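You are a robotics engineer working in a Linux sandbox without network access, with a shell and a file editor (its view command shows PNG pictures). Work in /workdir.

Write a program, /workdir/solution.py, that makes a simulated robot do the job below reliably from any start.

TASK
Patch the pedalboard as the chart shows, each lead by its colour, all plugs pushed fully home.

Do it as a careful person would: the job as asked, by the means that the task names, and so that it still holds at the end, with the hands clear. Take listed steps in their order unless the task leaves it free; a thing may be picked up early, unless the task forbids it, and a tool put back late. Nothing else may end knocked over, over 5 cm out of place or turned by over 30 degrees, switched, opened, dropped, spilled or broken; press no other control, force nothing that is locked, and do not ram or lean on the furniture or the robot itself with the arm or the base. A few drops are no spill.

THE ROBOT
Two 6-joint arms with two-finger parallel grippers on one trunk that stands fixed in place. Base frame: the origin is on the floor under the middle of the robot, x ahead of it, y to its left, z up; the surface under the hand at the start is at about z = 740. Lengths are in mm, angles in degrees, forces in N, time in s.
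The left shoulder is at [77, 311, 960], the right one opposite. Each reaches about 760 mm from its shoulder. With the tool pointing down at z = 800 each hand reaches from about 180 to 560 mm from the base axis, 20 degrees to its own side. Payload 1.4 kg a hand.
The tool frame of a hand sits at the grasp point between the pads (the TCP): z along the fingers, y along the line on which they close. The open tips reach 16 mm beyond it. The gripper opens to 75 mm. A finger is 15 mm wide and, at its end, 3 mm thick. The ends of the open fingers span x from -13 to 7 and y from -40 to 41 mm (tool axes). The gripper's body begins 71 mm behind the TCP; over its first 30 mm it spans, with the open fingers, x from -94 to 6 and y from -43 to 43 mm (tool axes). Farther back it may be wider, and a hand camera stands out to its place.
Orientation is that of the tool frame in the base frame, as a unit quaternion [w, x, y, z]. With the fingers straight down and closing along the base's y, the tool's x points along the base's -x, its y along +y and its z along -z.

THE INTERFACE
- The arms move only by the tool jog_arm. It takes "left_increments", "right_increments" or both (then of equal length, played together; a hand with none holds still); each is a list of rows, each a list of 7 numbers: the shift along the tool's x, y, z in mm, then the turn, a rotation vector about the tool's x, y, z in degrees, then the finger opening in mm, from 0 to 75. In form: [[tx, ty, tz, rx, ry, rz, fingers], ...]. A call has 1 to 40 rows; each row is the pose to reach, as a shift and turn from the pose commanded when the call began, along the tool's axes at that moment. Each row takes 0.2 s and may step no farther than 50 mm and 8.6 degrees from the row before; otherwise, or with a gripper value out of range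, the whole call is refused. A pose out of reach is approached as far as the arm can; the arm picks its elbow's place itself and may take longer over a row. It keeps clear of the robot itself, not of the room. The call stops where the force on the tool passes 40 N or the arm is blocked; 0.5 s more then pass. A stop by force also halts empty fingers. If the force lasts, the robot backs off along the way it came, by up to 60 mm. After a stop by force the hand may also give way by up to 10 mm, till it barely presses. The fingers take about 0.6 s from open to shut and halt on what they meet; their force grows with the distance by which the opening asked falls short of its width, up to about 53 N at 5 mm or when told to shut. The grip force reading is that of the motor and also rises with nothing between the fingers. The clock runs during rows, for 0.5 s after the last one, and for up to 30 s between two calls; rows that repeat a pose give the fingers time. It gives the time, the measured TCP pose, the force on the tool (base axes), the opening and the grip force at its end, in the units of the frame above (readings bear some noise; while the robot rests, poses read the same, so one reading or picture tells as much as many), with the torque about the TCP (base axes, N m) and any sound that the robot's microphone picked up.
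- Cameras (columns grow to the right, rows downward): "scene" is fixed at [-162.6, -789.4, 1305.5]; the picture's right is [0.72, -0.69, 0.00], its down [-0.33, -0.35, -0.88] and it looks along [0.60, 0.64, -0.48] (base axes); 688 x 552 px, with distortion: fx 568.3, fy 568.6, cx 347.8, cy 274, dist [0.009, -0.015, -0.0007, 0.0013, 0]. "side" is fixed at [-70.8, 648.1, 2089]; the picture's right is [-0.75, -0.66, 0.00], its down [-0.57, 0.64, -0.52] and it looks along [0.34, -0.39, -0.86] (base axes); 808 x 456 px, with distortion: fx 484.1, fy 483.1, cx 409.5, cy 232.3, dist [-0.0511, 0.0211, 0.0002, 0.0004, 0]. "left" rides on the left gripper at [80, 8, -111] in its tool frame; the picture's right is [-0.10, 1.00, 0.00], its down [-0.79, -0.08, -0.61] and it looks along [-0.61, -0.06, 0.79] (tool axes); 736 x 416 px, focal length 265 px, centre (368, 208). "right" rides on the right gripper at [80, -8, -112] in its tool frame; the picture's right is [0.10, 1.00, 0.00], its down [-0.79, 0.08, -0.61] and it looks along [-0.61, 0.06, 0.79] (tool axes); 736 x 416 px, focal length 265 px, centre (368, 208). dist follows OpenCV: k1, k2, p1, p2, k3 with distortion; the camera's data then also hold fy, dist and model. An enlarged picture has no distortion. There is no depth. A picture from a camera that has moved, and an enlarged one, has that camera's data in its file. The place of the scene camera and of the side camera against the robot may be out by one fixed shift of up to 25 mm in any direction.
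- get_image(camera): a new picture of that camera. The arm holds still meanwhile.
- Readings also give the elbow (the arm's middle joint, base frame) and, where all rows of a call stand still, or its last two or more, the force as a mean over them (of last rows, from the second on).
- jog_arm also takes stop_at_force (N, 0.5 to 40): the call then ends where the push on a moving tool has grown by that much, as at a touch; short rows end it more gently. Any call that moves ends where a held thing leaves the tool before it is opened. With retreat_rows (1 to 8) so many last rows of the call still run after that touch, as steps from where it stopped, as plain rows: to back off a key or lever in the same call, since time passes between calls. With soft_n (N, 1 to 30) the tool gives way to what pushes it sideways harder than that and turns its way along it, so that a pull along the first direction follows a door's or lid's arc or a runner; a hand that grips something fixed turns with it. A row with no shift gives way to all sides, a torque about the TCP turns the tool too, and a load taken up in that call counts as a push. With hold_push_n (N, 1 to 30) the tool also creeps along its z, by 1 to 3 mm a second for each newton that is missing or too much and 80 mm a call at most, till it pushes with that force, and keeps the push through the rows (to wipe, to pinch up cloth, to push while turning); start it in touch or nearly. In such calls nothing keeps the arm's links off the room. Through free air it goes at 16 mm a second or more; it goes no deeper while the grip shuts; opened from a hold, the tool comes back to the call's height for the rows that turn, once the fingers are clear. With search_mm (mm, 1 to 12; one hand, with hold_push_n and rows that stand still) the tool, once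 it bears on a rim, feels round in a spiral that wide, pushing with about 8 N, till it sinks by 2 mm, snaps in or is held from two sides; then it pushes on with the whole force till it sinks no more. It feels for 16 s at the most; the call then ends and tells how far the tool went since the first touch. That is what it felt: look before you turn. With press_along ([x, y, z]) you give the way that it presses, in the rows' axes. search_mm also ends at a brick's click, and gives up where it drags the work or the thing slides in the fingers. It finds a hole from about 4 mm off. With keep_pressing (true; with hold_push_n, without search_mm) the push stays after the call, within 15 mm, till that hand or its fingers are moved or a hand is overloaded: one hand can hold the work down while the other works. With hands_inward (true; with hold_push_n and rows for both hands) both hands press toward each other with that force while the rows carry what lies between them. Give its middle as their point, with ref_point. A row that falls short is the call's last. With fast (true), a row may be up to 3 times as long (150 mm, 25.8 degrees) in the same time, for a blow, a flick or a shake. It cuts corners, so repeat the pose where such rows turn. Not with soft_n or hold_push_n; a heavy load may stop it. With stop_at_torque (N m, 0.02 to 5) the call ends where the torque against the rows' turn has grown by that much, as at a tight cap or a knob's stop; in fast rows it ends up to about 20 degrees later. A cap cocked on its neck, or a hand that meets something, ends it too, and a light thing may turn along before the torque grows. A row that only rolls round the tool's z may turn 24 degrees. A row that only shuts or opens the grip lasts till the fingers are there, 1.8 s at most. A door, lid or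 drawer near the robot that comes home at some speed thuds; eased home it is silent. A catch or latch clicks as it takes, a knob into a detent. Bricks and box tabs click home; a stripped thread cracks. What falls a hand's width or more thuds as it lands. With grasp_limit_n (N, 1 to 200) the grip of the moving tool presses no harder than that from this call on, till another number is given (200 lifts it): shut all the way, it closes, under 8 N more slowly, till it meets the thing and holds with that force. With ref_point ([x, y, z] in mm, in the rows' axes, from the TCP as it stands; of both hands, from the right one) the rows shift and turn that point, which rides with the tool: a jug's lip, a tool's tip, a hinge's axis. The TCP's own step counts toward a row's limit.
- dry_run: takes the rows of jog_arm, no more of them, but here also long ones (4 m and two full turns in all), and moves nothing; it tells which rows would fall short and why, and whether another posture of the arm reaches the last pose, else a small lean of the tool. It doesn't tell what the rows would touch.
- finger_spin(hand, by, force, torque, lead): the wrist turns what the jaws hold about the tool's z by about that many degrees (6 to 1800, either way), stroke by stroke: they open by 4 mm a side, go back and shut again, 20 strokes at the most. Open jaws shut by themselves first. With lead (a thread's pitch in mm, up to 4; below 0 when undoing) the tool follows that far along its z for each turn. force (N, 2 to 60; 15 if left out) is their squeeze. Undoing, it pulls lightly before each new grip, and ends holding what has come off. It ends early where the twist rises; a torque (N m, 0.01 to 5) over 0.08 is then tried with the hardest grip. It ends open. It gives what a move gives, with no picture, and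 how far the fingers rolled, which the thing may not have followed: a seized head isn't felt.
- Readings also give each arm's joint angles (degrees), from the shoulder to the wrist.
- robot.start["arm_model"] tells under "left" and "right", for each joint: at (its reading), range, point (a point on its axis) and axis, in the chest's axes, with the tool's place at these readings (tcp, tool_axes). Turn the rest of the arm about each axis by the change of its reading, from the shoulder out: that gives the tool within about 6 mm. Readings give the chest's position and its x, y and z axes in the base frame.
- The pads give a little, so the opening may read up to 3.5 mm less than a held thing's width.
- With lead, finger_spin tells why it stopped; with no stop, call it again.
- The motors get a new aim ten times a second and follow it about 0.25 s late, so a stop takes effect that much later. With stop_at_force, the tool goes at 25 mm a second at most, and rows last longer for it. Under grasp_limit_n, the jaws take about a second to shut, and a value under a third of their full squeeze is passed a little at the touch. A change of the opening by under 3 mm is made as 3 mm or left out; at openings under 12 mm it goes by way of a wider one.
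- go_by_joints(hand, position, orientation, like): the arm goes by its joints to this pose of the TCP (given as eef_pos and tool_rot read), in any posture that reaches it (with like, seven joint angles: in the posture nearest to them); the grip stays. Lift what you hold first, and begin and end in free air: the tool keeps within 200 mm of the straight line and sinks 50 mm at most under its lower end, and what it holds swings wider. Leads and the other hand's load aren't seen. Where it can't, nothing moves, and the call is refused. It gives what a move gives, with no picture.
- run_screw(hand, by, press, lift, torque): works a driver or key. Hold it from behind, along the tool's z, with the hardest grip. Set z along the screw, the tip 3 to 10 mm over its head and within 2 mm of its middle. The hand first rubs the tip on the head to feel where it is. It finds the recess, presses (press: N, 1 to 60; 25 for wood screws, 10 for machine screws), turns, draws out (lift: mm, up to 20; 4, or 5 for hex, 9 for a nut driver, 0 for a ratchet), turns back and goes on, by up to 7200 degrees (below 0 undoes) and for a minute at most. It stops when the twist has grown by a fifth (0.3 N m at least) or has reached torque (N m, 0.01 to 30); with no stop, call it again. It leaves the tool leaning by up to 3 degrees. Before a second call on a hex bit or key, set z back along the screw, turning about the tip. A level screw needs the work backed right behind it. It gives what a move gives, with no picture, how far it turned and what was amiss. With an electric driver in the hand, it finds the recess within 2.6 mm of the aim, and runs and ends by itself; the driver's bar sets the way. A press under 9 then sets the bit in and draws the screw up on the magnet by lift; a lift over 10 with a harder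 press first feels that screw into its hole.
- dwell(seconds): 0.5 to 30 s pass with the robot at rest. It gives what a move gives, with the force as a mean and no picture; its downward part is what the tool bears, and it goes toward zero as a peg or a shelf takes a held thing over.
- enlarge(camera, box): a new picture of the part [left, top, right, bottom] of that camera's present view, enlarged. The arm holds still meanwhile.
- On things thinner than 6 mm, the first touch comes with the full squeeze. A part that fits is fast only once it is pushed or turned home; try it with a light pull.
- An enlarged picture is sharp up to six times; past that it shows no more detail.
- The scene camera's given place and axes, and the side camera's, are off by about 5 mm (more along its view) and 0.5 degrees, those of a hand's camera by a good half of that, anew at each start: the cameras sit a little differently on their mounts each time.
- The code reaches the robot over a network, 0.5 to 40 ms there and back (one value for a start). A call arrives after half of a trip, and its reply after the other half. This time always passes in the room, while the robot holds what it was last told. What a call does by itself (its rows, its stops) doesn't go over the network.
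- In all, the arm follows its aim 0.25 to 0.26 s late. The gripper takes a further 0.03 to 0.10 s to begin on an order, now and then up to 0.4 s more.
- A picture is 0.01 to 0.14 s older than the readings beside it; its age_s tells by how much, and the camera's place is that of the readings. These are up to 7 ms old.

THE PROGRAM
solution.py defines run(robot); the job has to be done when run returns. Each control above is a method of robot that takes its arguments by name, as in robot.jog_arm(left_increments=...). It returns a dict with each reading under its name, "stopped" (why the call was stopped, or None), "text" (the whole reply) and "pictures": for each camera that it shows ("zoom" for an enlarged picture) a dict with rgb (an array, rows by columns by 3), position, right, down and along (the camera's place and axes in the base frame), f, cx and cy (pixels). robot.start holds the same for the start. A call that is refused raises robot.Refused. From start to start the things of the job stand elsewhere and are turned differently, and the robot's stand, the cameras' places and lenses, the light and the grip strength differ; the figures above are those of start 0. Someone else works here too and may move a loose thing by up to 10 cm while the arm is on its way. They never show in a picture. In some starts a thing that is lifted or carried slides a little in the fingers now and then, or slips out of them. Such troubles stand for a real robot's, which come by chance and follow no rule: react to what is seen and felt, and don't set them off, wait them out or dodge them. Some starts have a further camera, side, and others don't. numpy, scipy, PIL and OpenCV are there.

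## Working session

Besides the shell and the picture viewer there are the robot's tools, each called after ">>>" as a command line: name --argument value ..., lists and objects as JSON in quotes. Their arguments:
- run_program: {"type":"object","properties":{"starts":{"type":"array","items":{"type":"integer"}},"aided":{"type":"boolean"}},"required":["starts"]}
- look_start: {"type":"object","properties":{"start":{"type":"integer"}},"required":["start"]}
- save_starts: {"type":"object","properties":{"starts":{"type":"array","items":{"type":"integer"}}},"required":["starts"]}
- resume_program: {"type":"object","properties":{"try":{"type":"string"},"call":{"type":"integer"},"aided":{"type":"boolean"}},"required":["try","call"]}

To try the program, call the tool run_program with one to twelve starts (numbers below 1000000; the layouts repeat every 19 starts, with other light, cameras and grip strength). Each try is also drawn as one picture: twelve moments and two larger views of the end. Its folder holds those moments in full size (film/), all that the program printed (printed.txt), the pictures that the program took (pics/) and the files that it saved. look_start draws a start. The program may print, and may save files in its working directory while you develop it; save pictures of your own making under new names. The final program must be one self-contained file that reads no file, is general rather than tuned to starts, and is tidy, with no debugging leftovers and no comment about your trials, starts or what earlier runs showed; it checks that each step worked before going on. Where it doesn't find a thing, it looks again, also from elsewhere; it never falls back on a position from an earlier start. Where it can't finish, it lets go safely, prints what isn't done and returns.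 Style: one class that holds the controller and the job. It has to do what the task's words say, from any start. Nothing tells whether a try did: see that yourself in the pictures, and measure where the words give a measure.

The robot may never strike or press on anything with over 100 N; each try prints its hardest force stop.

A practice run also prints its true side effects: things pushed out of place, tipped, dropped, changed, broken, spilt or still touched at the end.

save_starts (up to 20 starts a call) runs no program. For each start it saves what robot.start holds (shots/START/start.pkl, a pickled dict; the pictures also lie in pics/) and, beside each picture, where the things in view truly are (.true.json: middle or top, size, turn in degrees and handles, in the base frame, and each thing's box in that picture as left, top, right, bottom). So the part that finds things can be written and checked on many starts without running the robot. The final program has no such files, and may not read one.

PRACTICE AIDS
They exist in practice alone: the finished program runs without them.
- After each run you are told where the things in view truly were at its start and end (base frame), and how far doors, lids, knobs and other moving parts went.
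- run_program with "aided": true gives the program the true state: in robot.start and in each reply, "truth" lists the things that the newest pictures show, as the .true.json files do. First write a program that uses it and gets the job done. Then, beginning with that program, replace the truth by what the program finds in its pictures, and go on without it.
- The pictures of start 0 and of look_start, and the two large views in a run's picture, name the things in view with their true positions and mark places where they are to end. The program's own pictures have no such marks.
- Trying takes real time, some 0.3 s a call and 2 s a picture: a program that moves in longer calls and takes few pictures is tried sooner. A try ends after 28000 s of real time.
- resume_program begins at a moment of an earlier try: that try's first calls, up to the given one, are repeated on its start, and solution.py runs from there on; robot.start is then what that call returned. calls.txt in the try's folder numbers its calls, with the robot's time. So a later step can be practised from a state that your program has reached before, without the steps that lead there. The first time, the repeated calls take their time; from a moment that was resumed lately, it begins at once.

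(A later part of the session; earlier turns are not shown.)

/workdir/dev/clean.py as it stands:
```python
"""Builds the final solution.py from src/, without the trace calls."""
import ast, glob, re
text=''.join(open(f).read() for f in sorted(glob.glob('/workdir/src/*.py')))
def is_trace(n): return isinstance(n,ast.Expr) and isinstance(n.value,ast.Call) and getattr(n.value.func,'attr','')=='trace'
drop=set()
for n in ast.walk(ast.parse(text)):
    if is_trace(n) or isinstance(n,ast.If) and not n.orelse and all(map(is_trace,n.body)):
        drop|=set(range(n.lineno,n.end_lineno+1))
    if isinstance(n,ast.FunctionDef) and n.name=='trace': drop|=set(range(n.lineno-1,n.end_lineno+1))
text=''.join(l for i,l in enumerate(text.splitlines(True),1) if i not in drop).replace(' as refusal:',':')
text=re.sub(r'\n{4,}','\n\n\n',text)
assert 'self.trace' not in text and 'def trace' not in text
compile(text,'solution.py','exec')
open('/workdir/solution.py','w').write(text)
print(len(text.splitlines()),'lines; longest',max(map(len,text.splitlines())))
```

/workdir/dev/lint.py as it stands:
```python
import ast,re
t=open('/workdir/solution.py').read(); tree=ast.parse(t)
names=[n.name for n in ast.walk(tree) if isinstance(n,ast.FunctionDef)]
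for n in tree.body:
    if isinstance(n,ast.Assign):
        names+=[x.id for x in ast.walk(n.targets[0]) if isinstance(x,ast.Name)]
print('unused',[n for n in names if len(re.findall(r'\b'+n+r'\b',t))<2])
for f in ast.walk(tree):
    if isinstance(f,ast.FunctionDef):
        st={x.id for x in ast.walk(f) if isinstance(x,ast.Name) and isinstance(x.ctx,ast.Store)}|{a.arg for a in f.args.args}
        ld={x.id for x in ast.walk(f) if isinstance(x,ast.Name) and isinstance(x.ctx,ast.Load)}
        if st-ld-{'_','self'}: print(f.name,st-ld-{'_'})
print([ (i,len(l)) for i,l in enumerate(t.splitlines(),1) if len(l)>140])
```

>>> run_program --starts '[124,143,126,129,130,117,116,118]' --aided true

```text
start 124: the program ran to its end; ended at 1797 s after 2158 calls; force stops 0; side effects: none; picture: runs/059_start124/film.png
truly, at the start (base frame, mm): red pedal lead middle [390.0, 301.0, 743.0]; red patch plug middle [290.0, 350.0, 747.0], turned -105.0 degrees; red patch plug middle [279.0, 309.0, 747.0], turned -105.0 degrees; yellow pedal lead middle [400.0, -595.0, 752.0]; yellow patch plug middle [309.0, -532.0, 747.0], turned -115.0 degrees; yellow patch plug middle [292.0, -570.0, 747.0], turned -115.0 degrees; green pedal lead middle [487.0, -566.0, 743.0]; green patch plug middle [378.0, -589.0, 747.0], turned -68.0 degrees; green patch plug middle [394.0, -627.0, 747.0], turned -68.0 degrees; blue pedal lead middle [597.0, 310.0, 743.0]; blue patch plug middle [505.0, 373.0, 747.0], turned -113.0 degrees; blue patch plug middle [488.0, 334.0, 747.0], turned -113.0 degrees; pedalboard middle [451.0, -112.0, 789.0], turned -86.0 degrees; patching work board middle [436.0, -113.0, 751.0], turned -86.0 degrees
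truly, at the end (base frame, mm): red pedal lead middle [288.0, -5.0, 765.0]; red patch plug middle [395.0, -45.0, 787.0], turned 94.0 degrees; red patch plug middle [388.0, 54.0, 787.0], turned 94.0 degrees; yellow pedal lead middle [303.0, -172.0, 768.0]; yellow patch plug middle [408.0, -245.0, 787.0], turned 93.0 degrees; yellow patch plug middle [398.0, -86.0, 787.0], turned 95.0 degrees; green pedal lead middle [304.0, -219.0, 767.0]; green patch plug middle [411.0, -285.0, 787.0], turned 93.0 degrees; green patch plug middle [402.0, -145.0, 787.0], turned 94.0 degrees; blue pedal lead middle [307.0, -93.0, 764.0]; blue patch plug middle [404.0, -185.0, 787.0], turned 93.0 degrees; blue patch plug middle [391.0, 14.0, 787.0], turned 94.0 degrees; pedalboard middle [459.0, -111.0, 789.0], turned -86.0 degrees
All four leads are patched and their plugs are home.

start 143: the program ran to its end; ended at 1754 s after 2107 calls; force stops 0; side effects: none; picture: runs/059_start143/film.png
truly, at the start (base frame, mm): red pedal lead middle [390.0, 301.0, 743.0]; red patch plug middle [290.0, 350.0, 747.0], turned -105.0 degrees; red patch plug middle [279.0, 309.0, 747.0], turned -105.0 degrees; yellow pedal lead middle [400.0, -595.0, 752.0]; yellow patch plug middle [309.0, -532.0, 747.0], turned -115.0 degrees; yellow patch plug middle [292.0, -570.0, 747.0], turned -115.0 degrees; green pedal lead middle [487.0, -566.0, 743.0]; green patch plug middle [378.0, -589.0, 747.0], turned -68.0 degrees; green patch plug middle [394.0, -627.0, 747.0], turned -68.0 degrees; blue pedal lead middle [597.0, 310.0, 743.0]; blue patch plug middle [505.0, 373.0, 747.0], turned -113.0 degrees; blue patch plug middle [488.0, 334.0, 747.0], turned -113.0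 degrees; pedalboard middle [451.0, -112.0, 789.0], turned -86.0 degrees; patching work board middle [436.0, -113.0, 751.0], turned -86.0 degrees
truly, at the end (base frame, mm): red pedal lead middle [295.0, -2.0, 768.0]; red patch plug middle [387.0, 54.0, 787.0], turned 94.0 degrees; red patch plug middle [394.0, -46.0, 787.0], turned 94.0 degrees; yellow pedal lead middle [302.0, -172.0, 768.0]; yellow patch plug middle [407.0, -245.0, 787.0], turned 93.0 degrees; yellow patch plug middle [397.0, -86.0, 787.0], turned 94.0 degrees; green pedal lead middle [303.0, -220.0, 767.0]; green patch plug middle [410.0, -285.0, 787.0], turned 94.0 degrees; green patch plug middle [401.0, -146.0, 787.0], turned 94.0 degrees; blue pedal lead middle [337.0, -92.0, 773.0]; blue patch plug middle [403.0, -185.0, 787.0], turned 96.0 degrees; blue patch plug middle [390.0, 14.0, 787.0], turned 95.0 degrees; pedalboard middle [458.0, -112.0, 789.0], turned -86.0 degrees
truly, parts that move: teal box right front ear turns from 90 (shut) to 0 (open) degrees: -0 at the start, -0 to -0 on the way, -0 at the end; teal box right side turns from 90 (shut) to 0 (open) degrees: 0 at the start, 0 to 0 on the way, 0 at the end; teal box right back ear turns from 90 (shut) to 0 (open) degrees: 0 at the start, 0 to 0 on the way, 0 at the end; teal box right lid wing turns from 90 (shut) to 0 (open) degrees: 0 at the start, 0 to 0 on the way, 0 at the end
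All four leads are patched and their plugs are home.

start 126: the program ran to its end; ended at 2088 s after 2390 calls; force stops 0; side effects: none; picture: runs/059_start126/film.png
truly, at the start (base frame, mm): red pedal lead middle [639.0, 523.0, 743.0]; red patch plug middle [528.0, 514.0, 747.0], turned -74.0 degrees; red patch plug middle [540.0, 473.0, 747.0], turned -74.0 degrees; yellow pedal lead middle [644.0, -513.0, 743.0]; yellow patch plug middle [537.0, -486.0, 747.0], turned -94.0 degrees; yellow patch plug middle [532.0, -528.0, 747.0], turned -93.0 degrees; green pedal lead middle [630.0, -597.0, 743.0]; green patch plug middle [519.0, -581.0, 747.0], turned -87.0 degrees; green patch plug middle [524.0, -622.0, 747.0], turned -87.0 degrees; blue pedal lead middle [570.0, 436.0, 743.0]; blue patch plug middle [461.0, 419.0, 747.0], turned -70.0 degrees; blue patch plug middle [475.0, 379.0, 747.0], turned -70.0 degrees
truly, at the end (base frame, mm): red pedal lead middle [322.0, -36.0, 771.0]; red patch plug middle [432.0, -51.0, 787.0], turned 103.0 degrees; red patch plug middle [411.0, 46.0, 787.0], turned 103.0 degrees; yellow pedal lead middle [360.0, -188.0, 764.0]; yellow patch plug middle [475.0, -246.0, 787.0], turned 102.0 degrees; yellow patch plug middle [441.0, -90.0, 787.0], turned 103.0 degrees; green pedal lead middle [368.0, -237.0, 766.0]; green patch plug middle [483.0, -285.0, 787.0], turned 102.0 degrees; green patch plug middle [454.0, -149.0, 787.0], turned 103.0 degrees; blue pedal lead middle [364.0, -103.0, 776.0]; blue patch plug middle [462.0, -188.0, 787.0], turned -84.0 degrees; blue patch plug middle [419.0, 7.0, 787.0], turned -77.0 degrees
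All four leads are patched and their plugs are home.

start 129: the program ran to its end; ended at 1775 s after 2087 calls; force stops 0; side effects: none; picture: runs/059_start129/film.png
truly, at the start (base frame, mm): red pedal lead middle [629.0, 436.0, 743.0]; red patch plug middle [520.0, 459.0, 747.0], turned -91.0 degrees; red patch plug middle [519.0, 417.0, 747.0], turned -91.0 degrees; yellow pedal lead middle [671.0, -521.0, 743.0]; yellow patch plug middle [560.0, -528.0, 747.0], turned -75.0 degrees; yellow patch plug middle [571.0, -569.0, 747.0], turned -75.0 degrees; green pedal lead middle [469.0, -640.0, 743.0]; green patch plug middle [383.0, -570.0, 747.0], turned -118.0 degrees; green patch plug middle [363.0, -607.0, 747.0], turned -119.0 degrees; blue pedal lead middle [480.0, 301.0, 743.0]; blue patch plug middle [394.0, 371.0, 747.0], turned -119.0 degrees; blue patch plug middle [374.0, 335.0, 747.0], turned -119.0 degrees; pedalboard middle [516.0, -152.0, 789.0], turned -87.0 degrees; patching work board middle [501.0, -153.0, 751.0], turned -87.0 degrees
truly, at the end (base frame, mm): red pedal lead middle [352.0, -41.0, 774.0]; red patch plug middle [461.0, -85.0, 787.0], turned 93.0 degrees; red patch plug middle [456.0, 15.0, 787.0], turned 94.0 degrees; yellow pedal lead middle [368.0, -208.0, 764.0]; yellow patch plug middle [471.0, -284.0, 787.0], turned 92.0 degrees; yellow patch plug middle [463.0, -125.0, 787.0], turned 94.0 degrees; green pedal lead middle [367.0, -257.0, 768.0]; green patch plug middle [473.0, -324.0, 787.0], turned 93.0 degrees; green patch plug middle [466.0, -185.0, 787.0], turned 93.0 degrees; blue pedal lead middle [379.0, -129.0, 771.0]; blue patch plug middle [468.0, -224.0, 787.0], turned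 -88.0 degrees; blue patch plug middle [458.0, -25.0, 787.0], turned -86.0 degrees
truly, parts that move: teal box right side turns from 90 (shut) to 0 (open) degrees: 0 at the start, 0 to 0 on the way, 0 at the end; teal box right back ear turns from 90 (shut) to 0 (open) degrees: 0 at the start, 0 to 0 on the way, 0 at the end; teal box right lid wing turns from 90 (shut) to 0 (open) degrees: 0 at the start, 0 to 0 on the way, 0 at the end
All four leads are patched and their plugs are home.

start 130: the program ran to its end; ended at 1674 s after 2009 calls; force stops 0; side effects: none; picture: runs/059_start130/film.png
truly, at the start (base frame, mm): red pedal lead middle [526.0, 573.0, 743.0]; red patch plug middle [415.0, 563.0, 747.0], turned -74.0 degrees; red patch plug middle [427.0, 522.0, 747.0], turned -74.0 degrees; yellow pedal lead middle [406.0, -552.0, 749.0]; yellow patch plug middle [323.0, -479.0, 747.0], turned -121.0 degrees; yellow patch plug middle [302.0, -515.0, 747.0], turned -121.0 degrees; green pedal lead middle [539.0, -515.0, 743.0]; green patch plug middle [431.0, -537.0, 747.0], turned -68.0 degrees; green patch plug middle [446.0, -576.0, 747.0], turned -68.0 degrees; blue pedal lead middle [519.0, 494.0, 743.0]; blue patch plug middle [411.0, 469.0, 747.0], turned -66.0 degrees; blue patch plug middle [428.0, 430.0, 747.0], turned -66.0 degrees; pedalboard middle [422.0, -27.0, 789.0], turned -83.0 degrees; patching work board middle [408.0, -29.0, 751.0], turned -83.0 degrees
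truly, at the end (base frame, mm): red pedal lead middle [254.0, 71.0, 770.0]; red patch plug middle [365.0, 36.0, 787.0], turned 96.0 degrees; red patch plug middle [353.0, 135.0, 787.0], turned 97.0 degrees; yellow pedal lead middle [279.0, -94.0, 764.0]; yellow patch plug middle [388.0, -163.0, 787.0], turned 96.0 degrees; yellow patch plug middle [369.0, -4.0, 787.0], turned 97.0 degrees; green pedal lead middle [283.0, -142.0, 766.0]; green patch plug middle [392.0, -202.0, 787.0], turned 96.0 degrees; green patch plug middle [376.0, -64.0, 787.0], turned 97.0 degrees; blue pedal lead middle [295.0, -12.0, 770.0]; blue patch plug middle [358.0, 95.0, 787.0], turned 97.0 degrees; blue patch plug middle [380.0, -103.0, 787.0], turned 96.0 degrees
All four leads are patched and their plugs are home.

start 117: the program ran to its end; ended at 1798 s after 2033 calls; force stops 0; side effects: none; picture: runs/059_start117/film.png
truly, at the start (base frame, mm): red pedal lead middle [526.0, 519.0, 744.0]; red patch plug middle [422.0, 558.0, 747.0], turned -100.0 degrees; red patch plug middle [415.0, 517.0, 748.0], turned -100.0 degrees; yellow pedal lead middle [600.0, -340.0, 743.0]; yellow patch plug middle [490.0, -355.0, 747.0], turned -71.0 degrees; yellow patch plug middle [503.0, -395.0, 747.0], turned -71.0 degrees; green pedal lead middle [387.0, -512.0, 743.0]; green patch plug middle [286.0, -468.0, 747.0], turned -102.0 degrees; green patch plug middle [276.0, -509.0, 747.0], turned -103.0 degrees; blue pedal lead middle [406.0, 495.0, 743.0]; blue patch plug middle [299.0, 465.0, 747.0], turned -64.0 degrees; blue patch plug middle [318.0, 428.0, 747.0], turned -64.0 degrees; pedalboard middle [478.0, -53.0, 789.0], turned -86.0 degrees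; patching work board middle [463.0, -54.0, 751.0], turned -86.0 degrees
truly, at the end (base frame, mm): red pedal lead middle [313.0, 55.0, 773.0]; red patch plug middle [423.0, 14.0, 787.0], turned 93.0 degrees; red patch plug middle [417.0, 113.0, 787.0], turned 94.0 degrees; yellow pedal lead middle [331.0, -111.0, 764.0]; yellow patch plug middle [435.0, -186.0, 787.0], turned 93.0 degrees; yellow patch plug middle [425.0, -27.0, 787.0], turned 94.0 degrees; green pedal lead middle [331.0, -159.0, 768.0]; green patch plug middle [438.0, -226.0, 787.0], turned 93.0 degrees; green patch plug middle [429.0, -87.0, 787.0], turned 94.0 degrees; blue pedal lead middle [344.0, -33.0, 772.0]; blue patch plug middle [431.0, -126.0, 787.0], turned -87.0 degrees; blue patch plug middle [419.0, 73.0, 787.0], turned -86.0 degrees
truly, parts that move: teal box right front ear turns from 90 (shut) to 0 (open) degrees: -0 at the start, -0 to -0 on the way, -0 at the end; teal box right side turns from 90 (shut) to 0 (open) degrees: 0 at the start, 0 to 0 on the way, 0 at the end; teal box right back ear turns from 90 (shut) to 0 (open) degrees: 0 at the start, 0 to 0 on the way, 0 at the end
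All four leads are patched and their plugs are home.

start 116: the program ran to its end; ended at 1891 s after 2265 calls; force stops 0; side effects: none; picture: runs/059_start116/film.png
truly, at the start (base frame, mm): red pedal lead middle [378.0, 569.0, 743.0]; red patch plug middle [275.0, 529.0, 747.0], turned -58.0 degrees; red patch plug middle [297.0, 493.0, 747.0], turned -58.0 degrees; yellow pedal lead middle [454.0, -501.0, 743.0]; yellow patch plug middle [364.0, -434.0, 747.0], turned -116.0 degrees; yellow patch plug middle [347.0, -472.0, 747.0], turned -116.0 degrees; green pedal lead middle [520.0, -572.0, 745.0]; green patch plug middle [411.0, -554.0, 747.0], turned -91.0 degrees; green patch plug middle [410.0, -592.0, 747.0], turned -89.0 degrees; blue pedal lead middle [587.0, 494.0, 743.0]; blue patch plug middle [479.0, 468.0, 747.0], turned -66.0 degrees; blue patch plug middle [497.0, 430.0, 747.0], turned -66.0 degrees; pedalboard middle [447.0, -43.0, 789.0], turned -105.0 degrees; patching work board middle [432.0, -39.0, 751.0], turned -105.0 degrees
truly, at the end (base frame, mm): red pedal lead middle [326.0, 111.0, 777.0]; red patch plug middle [417.0, 38.0, 787.0], turned 74.0 degrees; red patch plug middle [444.0, 134.0, 787.0], turned 75.0 degrees; yellow pedal lead middle [289.0, -49.0, 765.0]; yellow patch plug middle [363.0, -154.0, 787.0], turned 74.0 degrees; yellow patch plug middle [406.0, 0.0, 787.0], turned 75.0 degrees; green pedal lead middle [298.0, -101.0, 803.0]; green patch plug middle [352.0, -193.0, 787.0], turned -108.0 degrees; green patch plug middle [390.0, -58.0, 787.0], turned 75.0 degrees; blue pedal lead middle [319.0, 22.0, 772.0]; blue patch plug middle [433.0, 96.0, 787.0], turned -105.0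 degrees; blue patch plug middle [379.0, -96.0, 787.0], turned -106.0 degrees
truly, parts that move: teal box wall top turns from 90 (shut) to 0 (open) degrees: -0 at the start, -0 to -0 on the way, -0 at the end; teal box front wall turns from 90 (shut) to 0 (open) degrees: -0 at the start, -0 to -0 on the way, -0 at the end; teal box inner wall turns from 90 (shut) to 0 (open) degrees: 0 at the start, 0 to 0 on the way, 0 at the end; teal box right front ear turns from 90 (shut) to 0 (open) degrees: -0 at the start, -0 to -0 on the way, -0 at the end; teal box right side turns from 90 (shut) to 0 (open) degrees: 0 at the start, 0 to 0 on the way, 0 at the end
All four leads are patched and their plugs are home.

start 118: the program ran to its end; ended at 2370 s after 2711 calls; force stops 0; side effects: none; picture: runs/059_start118/film.png
truly, at the start (base frame, mm): red pedal lead middle [510.0, 527.0, 743.0]; red patch plug middle [400.0, 544.0, 747.0], turned -88.0 degrees; red patch plug middle [402.0, 502.0, 747.0], turned -88.0 degrees; yellow pedal lead middle [537.0, -414.0, 743.0]; yellow patch plug middle [428.0, -434.0, 747.0], turned -69.0 degrees; yellow patch plug middle [443.0, -473.0, 747.0], turned -69.0 degrees; green pedal lead middle [617.0, -590.0, 743.0]; green patch plug middle [519.0, -536.0, 747.0], turned -108.0 degrees; green patch plug middle [507.0, -576.0, 747.0], turned -108.0 degrees; blue pedal lead middle [631.0, 428.0, 743.0]; blue patch plug middle [526.0, 463.0, 747.0], turned -98.0 degrees; blue patch plug middle [520.0, 422.0, 747.0], turned -98.0 degrees; pedalboard middle [530.0, -45.0, 789.0], turned -105.0 degrees; patching work board middle [516.0, -41.0, 751.0], turned -105.0 degrees
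truly, at the end (base frame, mm): red pedal lead middle [481.0, 93.0, 784.0]; red patch plug middle [526.0, 132.0, 787.0], turned -104.0 degrees; red patch plug middle [500.0, 36.0, 787.0], turned 75.0 degrees; yellow pedal lead middle [373.0, -53.0, 764.0]; yellow patch plug middle [448.0, -157.0, 787.0], turned 74.0 degrees; yellow patch plug middle [489.0, -3.0, 787.0], turned 76.0 degrees; green pedal lead middle [357.0, -100.0, 767.0]; green patch plug middle [438.0, -196.0, 787.0], turned 75.0 degrees; green patch plug middle [474.0, -61.0, 787.0], turned 75.0 degrees; blue pedal lead middle [402.0, 21.0, 764.0]; blue patch plug middle [464.0, -99.0, 787.0], turned 74.0 degrees; blue patch plug middle [516.0, 93.0, 787.0], turned 76.0 degrees
truly, parts that move: teal box wall top turns from 90 (shut) to 0 (open) degrees: -0 at the start, -0 to -0 on the way, -0 at the end; teal box front wall turns from 90 (shut) to 0 (open) degrees: -0 at the start, -0 to -0 on the way, -0 at the end; teal box inner wall turns from 90 (shut) to 0 (open) degrees: 0 at the start, 0 to 0 on the way, 0 at the end; teal box right front ear turns from 90 (shut) to 0 (open) degrees: -0 at the start, -0 to -0 on the way, -0 at the end; teal box right side turns from 90 (shut) to 0 (open) degrees: 0 at the start, 0 to 0 on the way, 0 at the end
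All four leads are patched and their plugs are home.
```

```bash
cd /workdir && python3 dev/clean.py && python3 dev/lint.py && wc solution.py && diff keep/v3.py solution.py
```

```text
1902 lines; longest 140
unused ['__init__']
[]
  1902  13662 107359 solution.py
488c488
<     return pieces[0] > pieces[1]
---
>     return pieces[0] > pieces[1] > 0
563a564
> STRETCH_LAG = np.array([0, 0.010, 0.017, 0, 0, 0])  # degrees more that a joint lags for each mm of reach past 400
574c575
< PALM = np.array([[x, y, z] for x in (8, -94) for y in (-66, 66) for z in (-61, -110.0)])
---
> PALM = np.array([[x, y, z] for x in (8, -43, -94) for y in range(-66, 67, 22) for z in (-61, -110.0)])
882c883,884
<         band = arm.friction + 2 * np.sqrt(arm.doubt[:, 0, 0])
---
>         stretch = max(0.0, np.linalg.norm((self.pose(arm)[0] - arm.points[0])[:2]) - 400)
>         band = arm.friction + 2 * np.sqrt(arm.doubt[:, 0, 0]) + stretch * STRETCH_LAG
1062,1063c1064,1065
<     def hand_fits(self, arm, place, axes, opening):
<         """Whether the hand can come down to a pose without meeting the board or the table."""
---
>     def hand_fits(self, arm, place, axes, opening, spare=0.0):
>         """Whether the hand can come down to a pose without meeting the board or the table, with some mm to spare."""
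1066,1067c1068,1069
<         return (self.headroom(place + fingers @ axes.T, 1) > -5 and self.headroom(place + PALM @ axes.T, 10) > 10
<                 and self.headroom(camera[None], 28) > 6 and camera[2] > TABLE + 12)
---
>         return (self.headroom(place + fingers @ axes.T, 1) > -5 and self.headroom(place + PALM @ axes.T, 10 + spare) > 10 + spare
>                 and self.headroom(camera[None], 28 + spare) > 6 + spare and camera[2] > TABLE + 12)
1242c1244
<                 and self.hand_fits(arm, place, axes, 30))
---
>                 and self.hand_fits(arm, place, axes, 30, margin - 1))
1433,1434c1435,1436
<         fits = last @ way > 0.6 and self.hand_fits(arm, *poses[-1], 40) and self.through(arm, poses) is not None
<         return poses if fits else None
---
>         bulges_away = last @ way > 0.6 and last @ self.inward() > -0.68
>         return poses if bulges_away and self.hand_fits(arm, *poses[-1], 40) and self.through(arm, poses) else None
1544a1547
>         self.find_board(arm)
1822c1825
<         for _ in range(14):
---
>         for _ in range(16):
1841,1842c1844,1846
<         A choosy try leaves alone a plug that has been reached for in vain: once if it is covered, else three times.
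<         A lead whose pins both face away from the board is laid anew first, or its free end would swing to the robot's stand.
---
>         A choosy try leaves alone a plug that has been reached for in vain: once if it is covered, else four times.
>         A lead is laid anew first if its plugs were missed twice where they lie, or if both pins face away from the board,
>         as its free end would then swing to the robot's stand.
1844,1845c1848,1850
<         for plug in plugs:
<             plug.free = not choosy or self.tried_near(plug.colour, plug.place) < (1 if plug.covered else 3)
---
>         misses = [self.tried_near(plug.colour, plug.place) for plug in plugs]
>         for plug, count in zip(plugs, misses):
>             plug.free = not choosy or count < (1 if plug.covered else 4)
1847c1852
<         steps = (self.restage, self.take_to_jack) if averted else (self.take_to_jack, self.restage)
---
>         steps = (self.restage, self.take_to_jack) if averted or min(misses, default=0) > 1 else (self.take_to_jack, self.restage)
```

```bash
cd /workdir && python3 tmp/sum.py '059_*' | cut -c1-220 | head -80; cat tmp/ver.py
```

```text
== 059_start116 guess 
   58:L-b n2 pick-w13 lay 
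   176:L-b x x n2 pick-w13 lay 
   295:L-b n2 pick+w13 lay 
   419:L-b n2 pick-w13 lay 
   533:L-b n2 plan(l,24,j5) pick+w13 aaa eee Dl 25! j5=-0 
   667:L-b n1 plan(r,24,j1) pick+w13 aaaa eee Dr j1=12 792:PH1 j1=13 Dl 27 843:STOP 34 j1=10 862:PH1 j1=11 Dl 32 911:STOP 34 j1=6 927:PH1 j1=6 Dl 29! j1=2 
   985:L-y n2 pick-w13 lay 
   1094:L-y n2 plan(r,24,j3) pick+w13 aa eee Dr 23! j3=-0 
   1231:L-y n1 plan(r,18,j6) pick+w13 aa eee Dr 23! j6=-0 
   1356:L-g n2 pick-w13 lay 
   1471:L-g n2 plan(r,24,j4) pick+w13 aa eee Dr 21! j4=-0 
   1602:L-g n1 pick-w13 stage 
   1686:L-g n1 plan(r,18,j7) pick+w13P aa eee Dr 23! j7=-0 
   1834:L-r n2 pick-w13 lay 
   1949:L-r n2 plan(l,24,j2) x pick+w13 aaa eee Dl 23! j2=-1 
   2095:L-r n1 plan(l,24,j0) x pick+w13 aa eee Dl 25! j0=-1 j0=-1 j1=-0 j2=-1 j3=-0 j4=-1 j5=-0 j6=-0 j7=-0
== 059_start117 guess 
   56:L-b n2 pick-w13 lay 
   164:L-b n2 x pick-w12 lay 
   280:L-b n2 x pick-w12 lay 
   396:L-b n2 pick-w12 lay 
   520:L-b n2 plan(r,24,j5) pick+w12 aaa eee Dr 23! j5=-0 
   667:L-b n1 plan(r,24,j1) pick+w13 aa eee Dr j1=12 788:PH1 j1=13 Dl 33! j1=0 
   855:L-y n2 pick-w13 lay 
   972:L-y n2 plan(r,24,j3) pick+w13 aaa eee Dr 27! j3=-1 
   1114:L-y n1 plan(r,24,j6) pick+w12 aa eee Dr 25! j6=-1 
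   1242:L-g n2 pick-w13 lay 
   1361:L-g n2 plan(r,24,j4) pick+w12 aa eee Dr 23! j4=-0 
   1481:L-g n1 plan(r,24,j7) pick+w12 aa eee Dr 23! j7=-1 
   1602:L-r n2 pick-w13 lay 
   1715:L-r n2 plan(l,24,j2) pick+w12 aaaa eee Dl 23! j2=-0 
   1861:L-r n1 plan(l,24,j0) pick+w12 aaa eee Dl 25! j0=-1 j0=-0 j1=-0 j2=-1 j3=-0 j4=-1 j5=-0 j6=-0 j7=-1
== 059_start118 guess 
   54:L-b n2 pick-w13 lay 
   178:L-b n2 plan(l,24,j5) pick+w13 aa eee Dl 23! j5=-0 
   315:L-b n1 plan(l,24,j1) pick+w13 aa eee Dl 23 431:STOP 27 436:STOP 29! j1=-0 
   451:L-y n2 pick-w13 lay 
   560:L-y n2 plan(r,24,j3) pick+w13 aaaa eee Dr 23! j3=-0 
   714:L-y n1 plan(r,24,j6) pick+w13 aa eee Dr 25! j6=0 
   839:L-g n2 pick-w13 lay 
   950:L-g n2 plan(r,24,j4) pick+w13 aaa eee Dr 31! j4=-0 
   1100:L-g n1 plan(r,24,j7) pick+w13 aa eee Dr 25! j7=-0 
   1224:L-r n2 pick-w13 lay 
   1341:L-r n2 pick-w13 lay 
   1463:L-r n2 pick-w13 lay 
   1571:L-r n2 pick-w13 lay 
   1708:L-r n2 plan(r,24,j2) pick+w13 aa eee Dr j2=12 1847:PH2 j2=13 Dl 27 1890:STOP 29 1894:STOP 31 1898:STOP 32 1902:STOP 33 1906:STOP 34 j2=11 1921:PH2 j2=12 Dr 23! j2=1 
   1983:L-r n1 pick-w13 stage 
   2083:L-r n1 plan(l,24,j0) 
   2116:L-r n1 pick-w13 stage 
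   2176:L-r n1 x pick-w13 stage 
   2241:L-r n1 TUG w2.6 guess 
   2273:L-r n1 TUG w2.9 guess 
   2304:L-r n1 TUG w3.8 guess 
   2335:L-r n1 TUG w3.5 guess 
   2408:L-r x x x n1 pick+w13 stage stage stage stage stage stage j0=0? j1=-1 j2=-1 j3=-0 j4=-0 j5=-1 j6=-0 j7=-1 
   2519:L-r n1 plan(l,30,j0) pick+w13 aaa eee Dl 23! j0=-0 j0=-1 j1=-1 j2=-0 j3=-0 j4=-0 j5=-1 j6=-0 j7=-0
== 059_start124 guess 
   62:L-b n2 pick-w13 lay 
   186:L-b n2 pick-w13 lay 292:HELD 
   296:L-b n2 pick-w13 lay 
   415:L-b n2 pick-w13 lay 
   529:L-b n2 plan(r,30,j5) pick+w13 aa eee Dr 27 647:STOP 29! j5=-0 
   662:L-b n1 plan(l,18,j1) pick+w13 aaaa eee aa eee aaaa eee Dl 21! j1=-0 
   894:L-y n2 pick-w13 lay 
   1005:L-y n2 plan(r,24,j3) pick+w13 aaa eee Dr 27! j3=-1 
   1146:L-y n1 plan(r,24,j6) pick+w13 aaa eee aa eee Dr 23! j6=-0 
   1297:L-g n2 pick-w13 lay 
   1412:L-g n2 plan(r,24,j4) pick+w13 aa eee Dr 23! j4=-0 
   1549:L-g n1 plan(r,24,j7) pick+w13 aa eee Dr 23! j7=-0 
   1672:L-r n2 pick-w13 lay 
   1783:L-r n2 plan(l,24,j2) pick+w13 aa eee Dl 21 1897:STOP 34 j2=11 1919:PH2 j2=12 Dl 23! j2=0 
   1977:L-r n1 plan(l,24,j0) pick+w13 aaaa eee Dl 23! j0=-1 j0=-1 j1=-1 j2=-1 j3=-0 j4=-1 j5=-1 j6=-0 j7=-0
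== 059_start126 guess 
   55:L-b n2 pick-w13 lay 
   175:L-b n2 x pick-w13 lay 
   294:L-b n2 plan(r,37,j5) pick+w13 aaa eee aa eee Dr 23! j5=-0 
   484:L-b n1 plan(l,37,j1) 
   511:L-b n1 plan(r,24,j1) 
import sys,numpy as np
for line in sys.stdin:
    if not line.strip(): continue
    s,*v=line.split(); P=np.array(v,float).reshape(8,2); col='rryyggbb'
    o=np.argsort(-P[:,1]); P=P[o]; order=''.join(col[i] for i in o)
    c=P.mean(0); u=np.linalg.svd(P-c)[2][0]; u*=np.sign(u[1]); n=np.array([u[1],-u[0]])
    print(s,order=='rbrygbyg',((P-c)@u).round(),((P-c)@n).round(1))
```

```bash
cd /workdir && cp solution.py keep/v4.py && rm -rf keep/src_v4 && cp -r src keep/src_v4 && python3 -c "import ast;ast.parse(open('solution.py').read())" && grep -n "print(" solution.py && grep -n -i "open(\|imwrite\|truth\|pickle" solution.py
```

```text
1085:        ground = self.footprint(place - RADIUS * UP, way, range(-30, 51, 8), (0, 8, 16))
1089:    def footprint(place, way, along, aside):
1248:        lanes = self.footprint(plug.place, plug.way, range(-14, 9, 2), range(9, 22, 2))
1395:            ends = np.vstack([self.footprint(end, way, range(-20, 51, 10), (0, 12, 24)),
1396:                              self.footprint(touch, way, range(0, 131, 10), (0, 15, 30))])
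1401:                    + 40 * self.crowding(self.footprint(touch, way, range(130, 320, 10), (0, 20, 40)), colour)
1450:                cost = 100 * self.crowding(self.footprint(touch, out, range(-110, 11, 10), (0, 15, 30)), colour) + abs(yaw - 95) / 15
1475:                cost = (80 * self.crowding(self.footprint(place, way, range(-30, 51, 8), (0, 8, 16)), colour) + max(0, x + 20) / 40
1508:            cost = (60 * self.clutter(self.footprint(place, way, range(-10, 11, 2), range(9, 20, 2)), TINTS)
1509:                    + 60 * self.clutter(self.footprint(place, way, range(-10, 11, 2), range(0, 9, 2)), set(TINTS) - {colour})
1599:                    cost += (40 * self.crowding(self.footprint(left, way, range(-40, 41, 10), (0, 20)), plug.colour)
1898:        print("Not done: " + "; ".join(missing) + "." if missing else "All four leads are patched and their plugs are home.")
1083:    def in_the_open(self, place, way):
1449:            if self.in_the_open(touch - 60 * out, out) and touch[0] > 250:
1474:            if np.hypot(x, y) < 235 and self.in_the_open(place, way):
1600:                             + 3 * (not self.in_the_open(left, way)) - min(away, 330) / 40)
```

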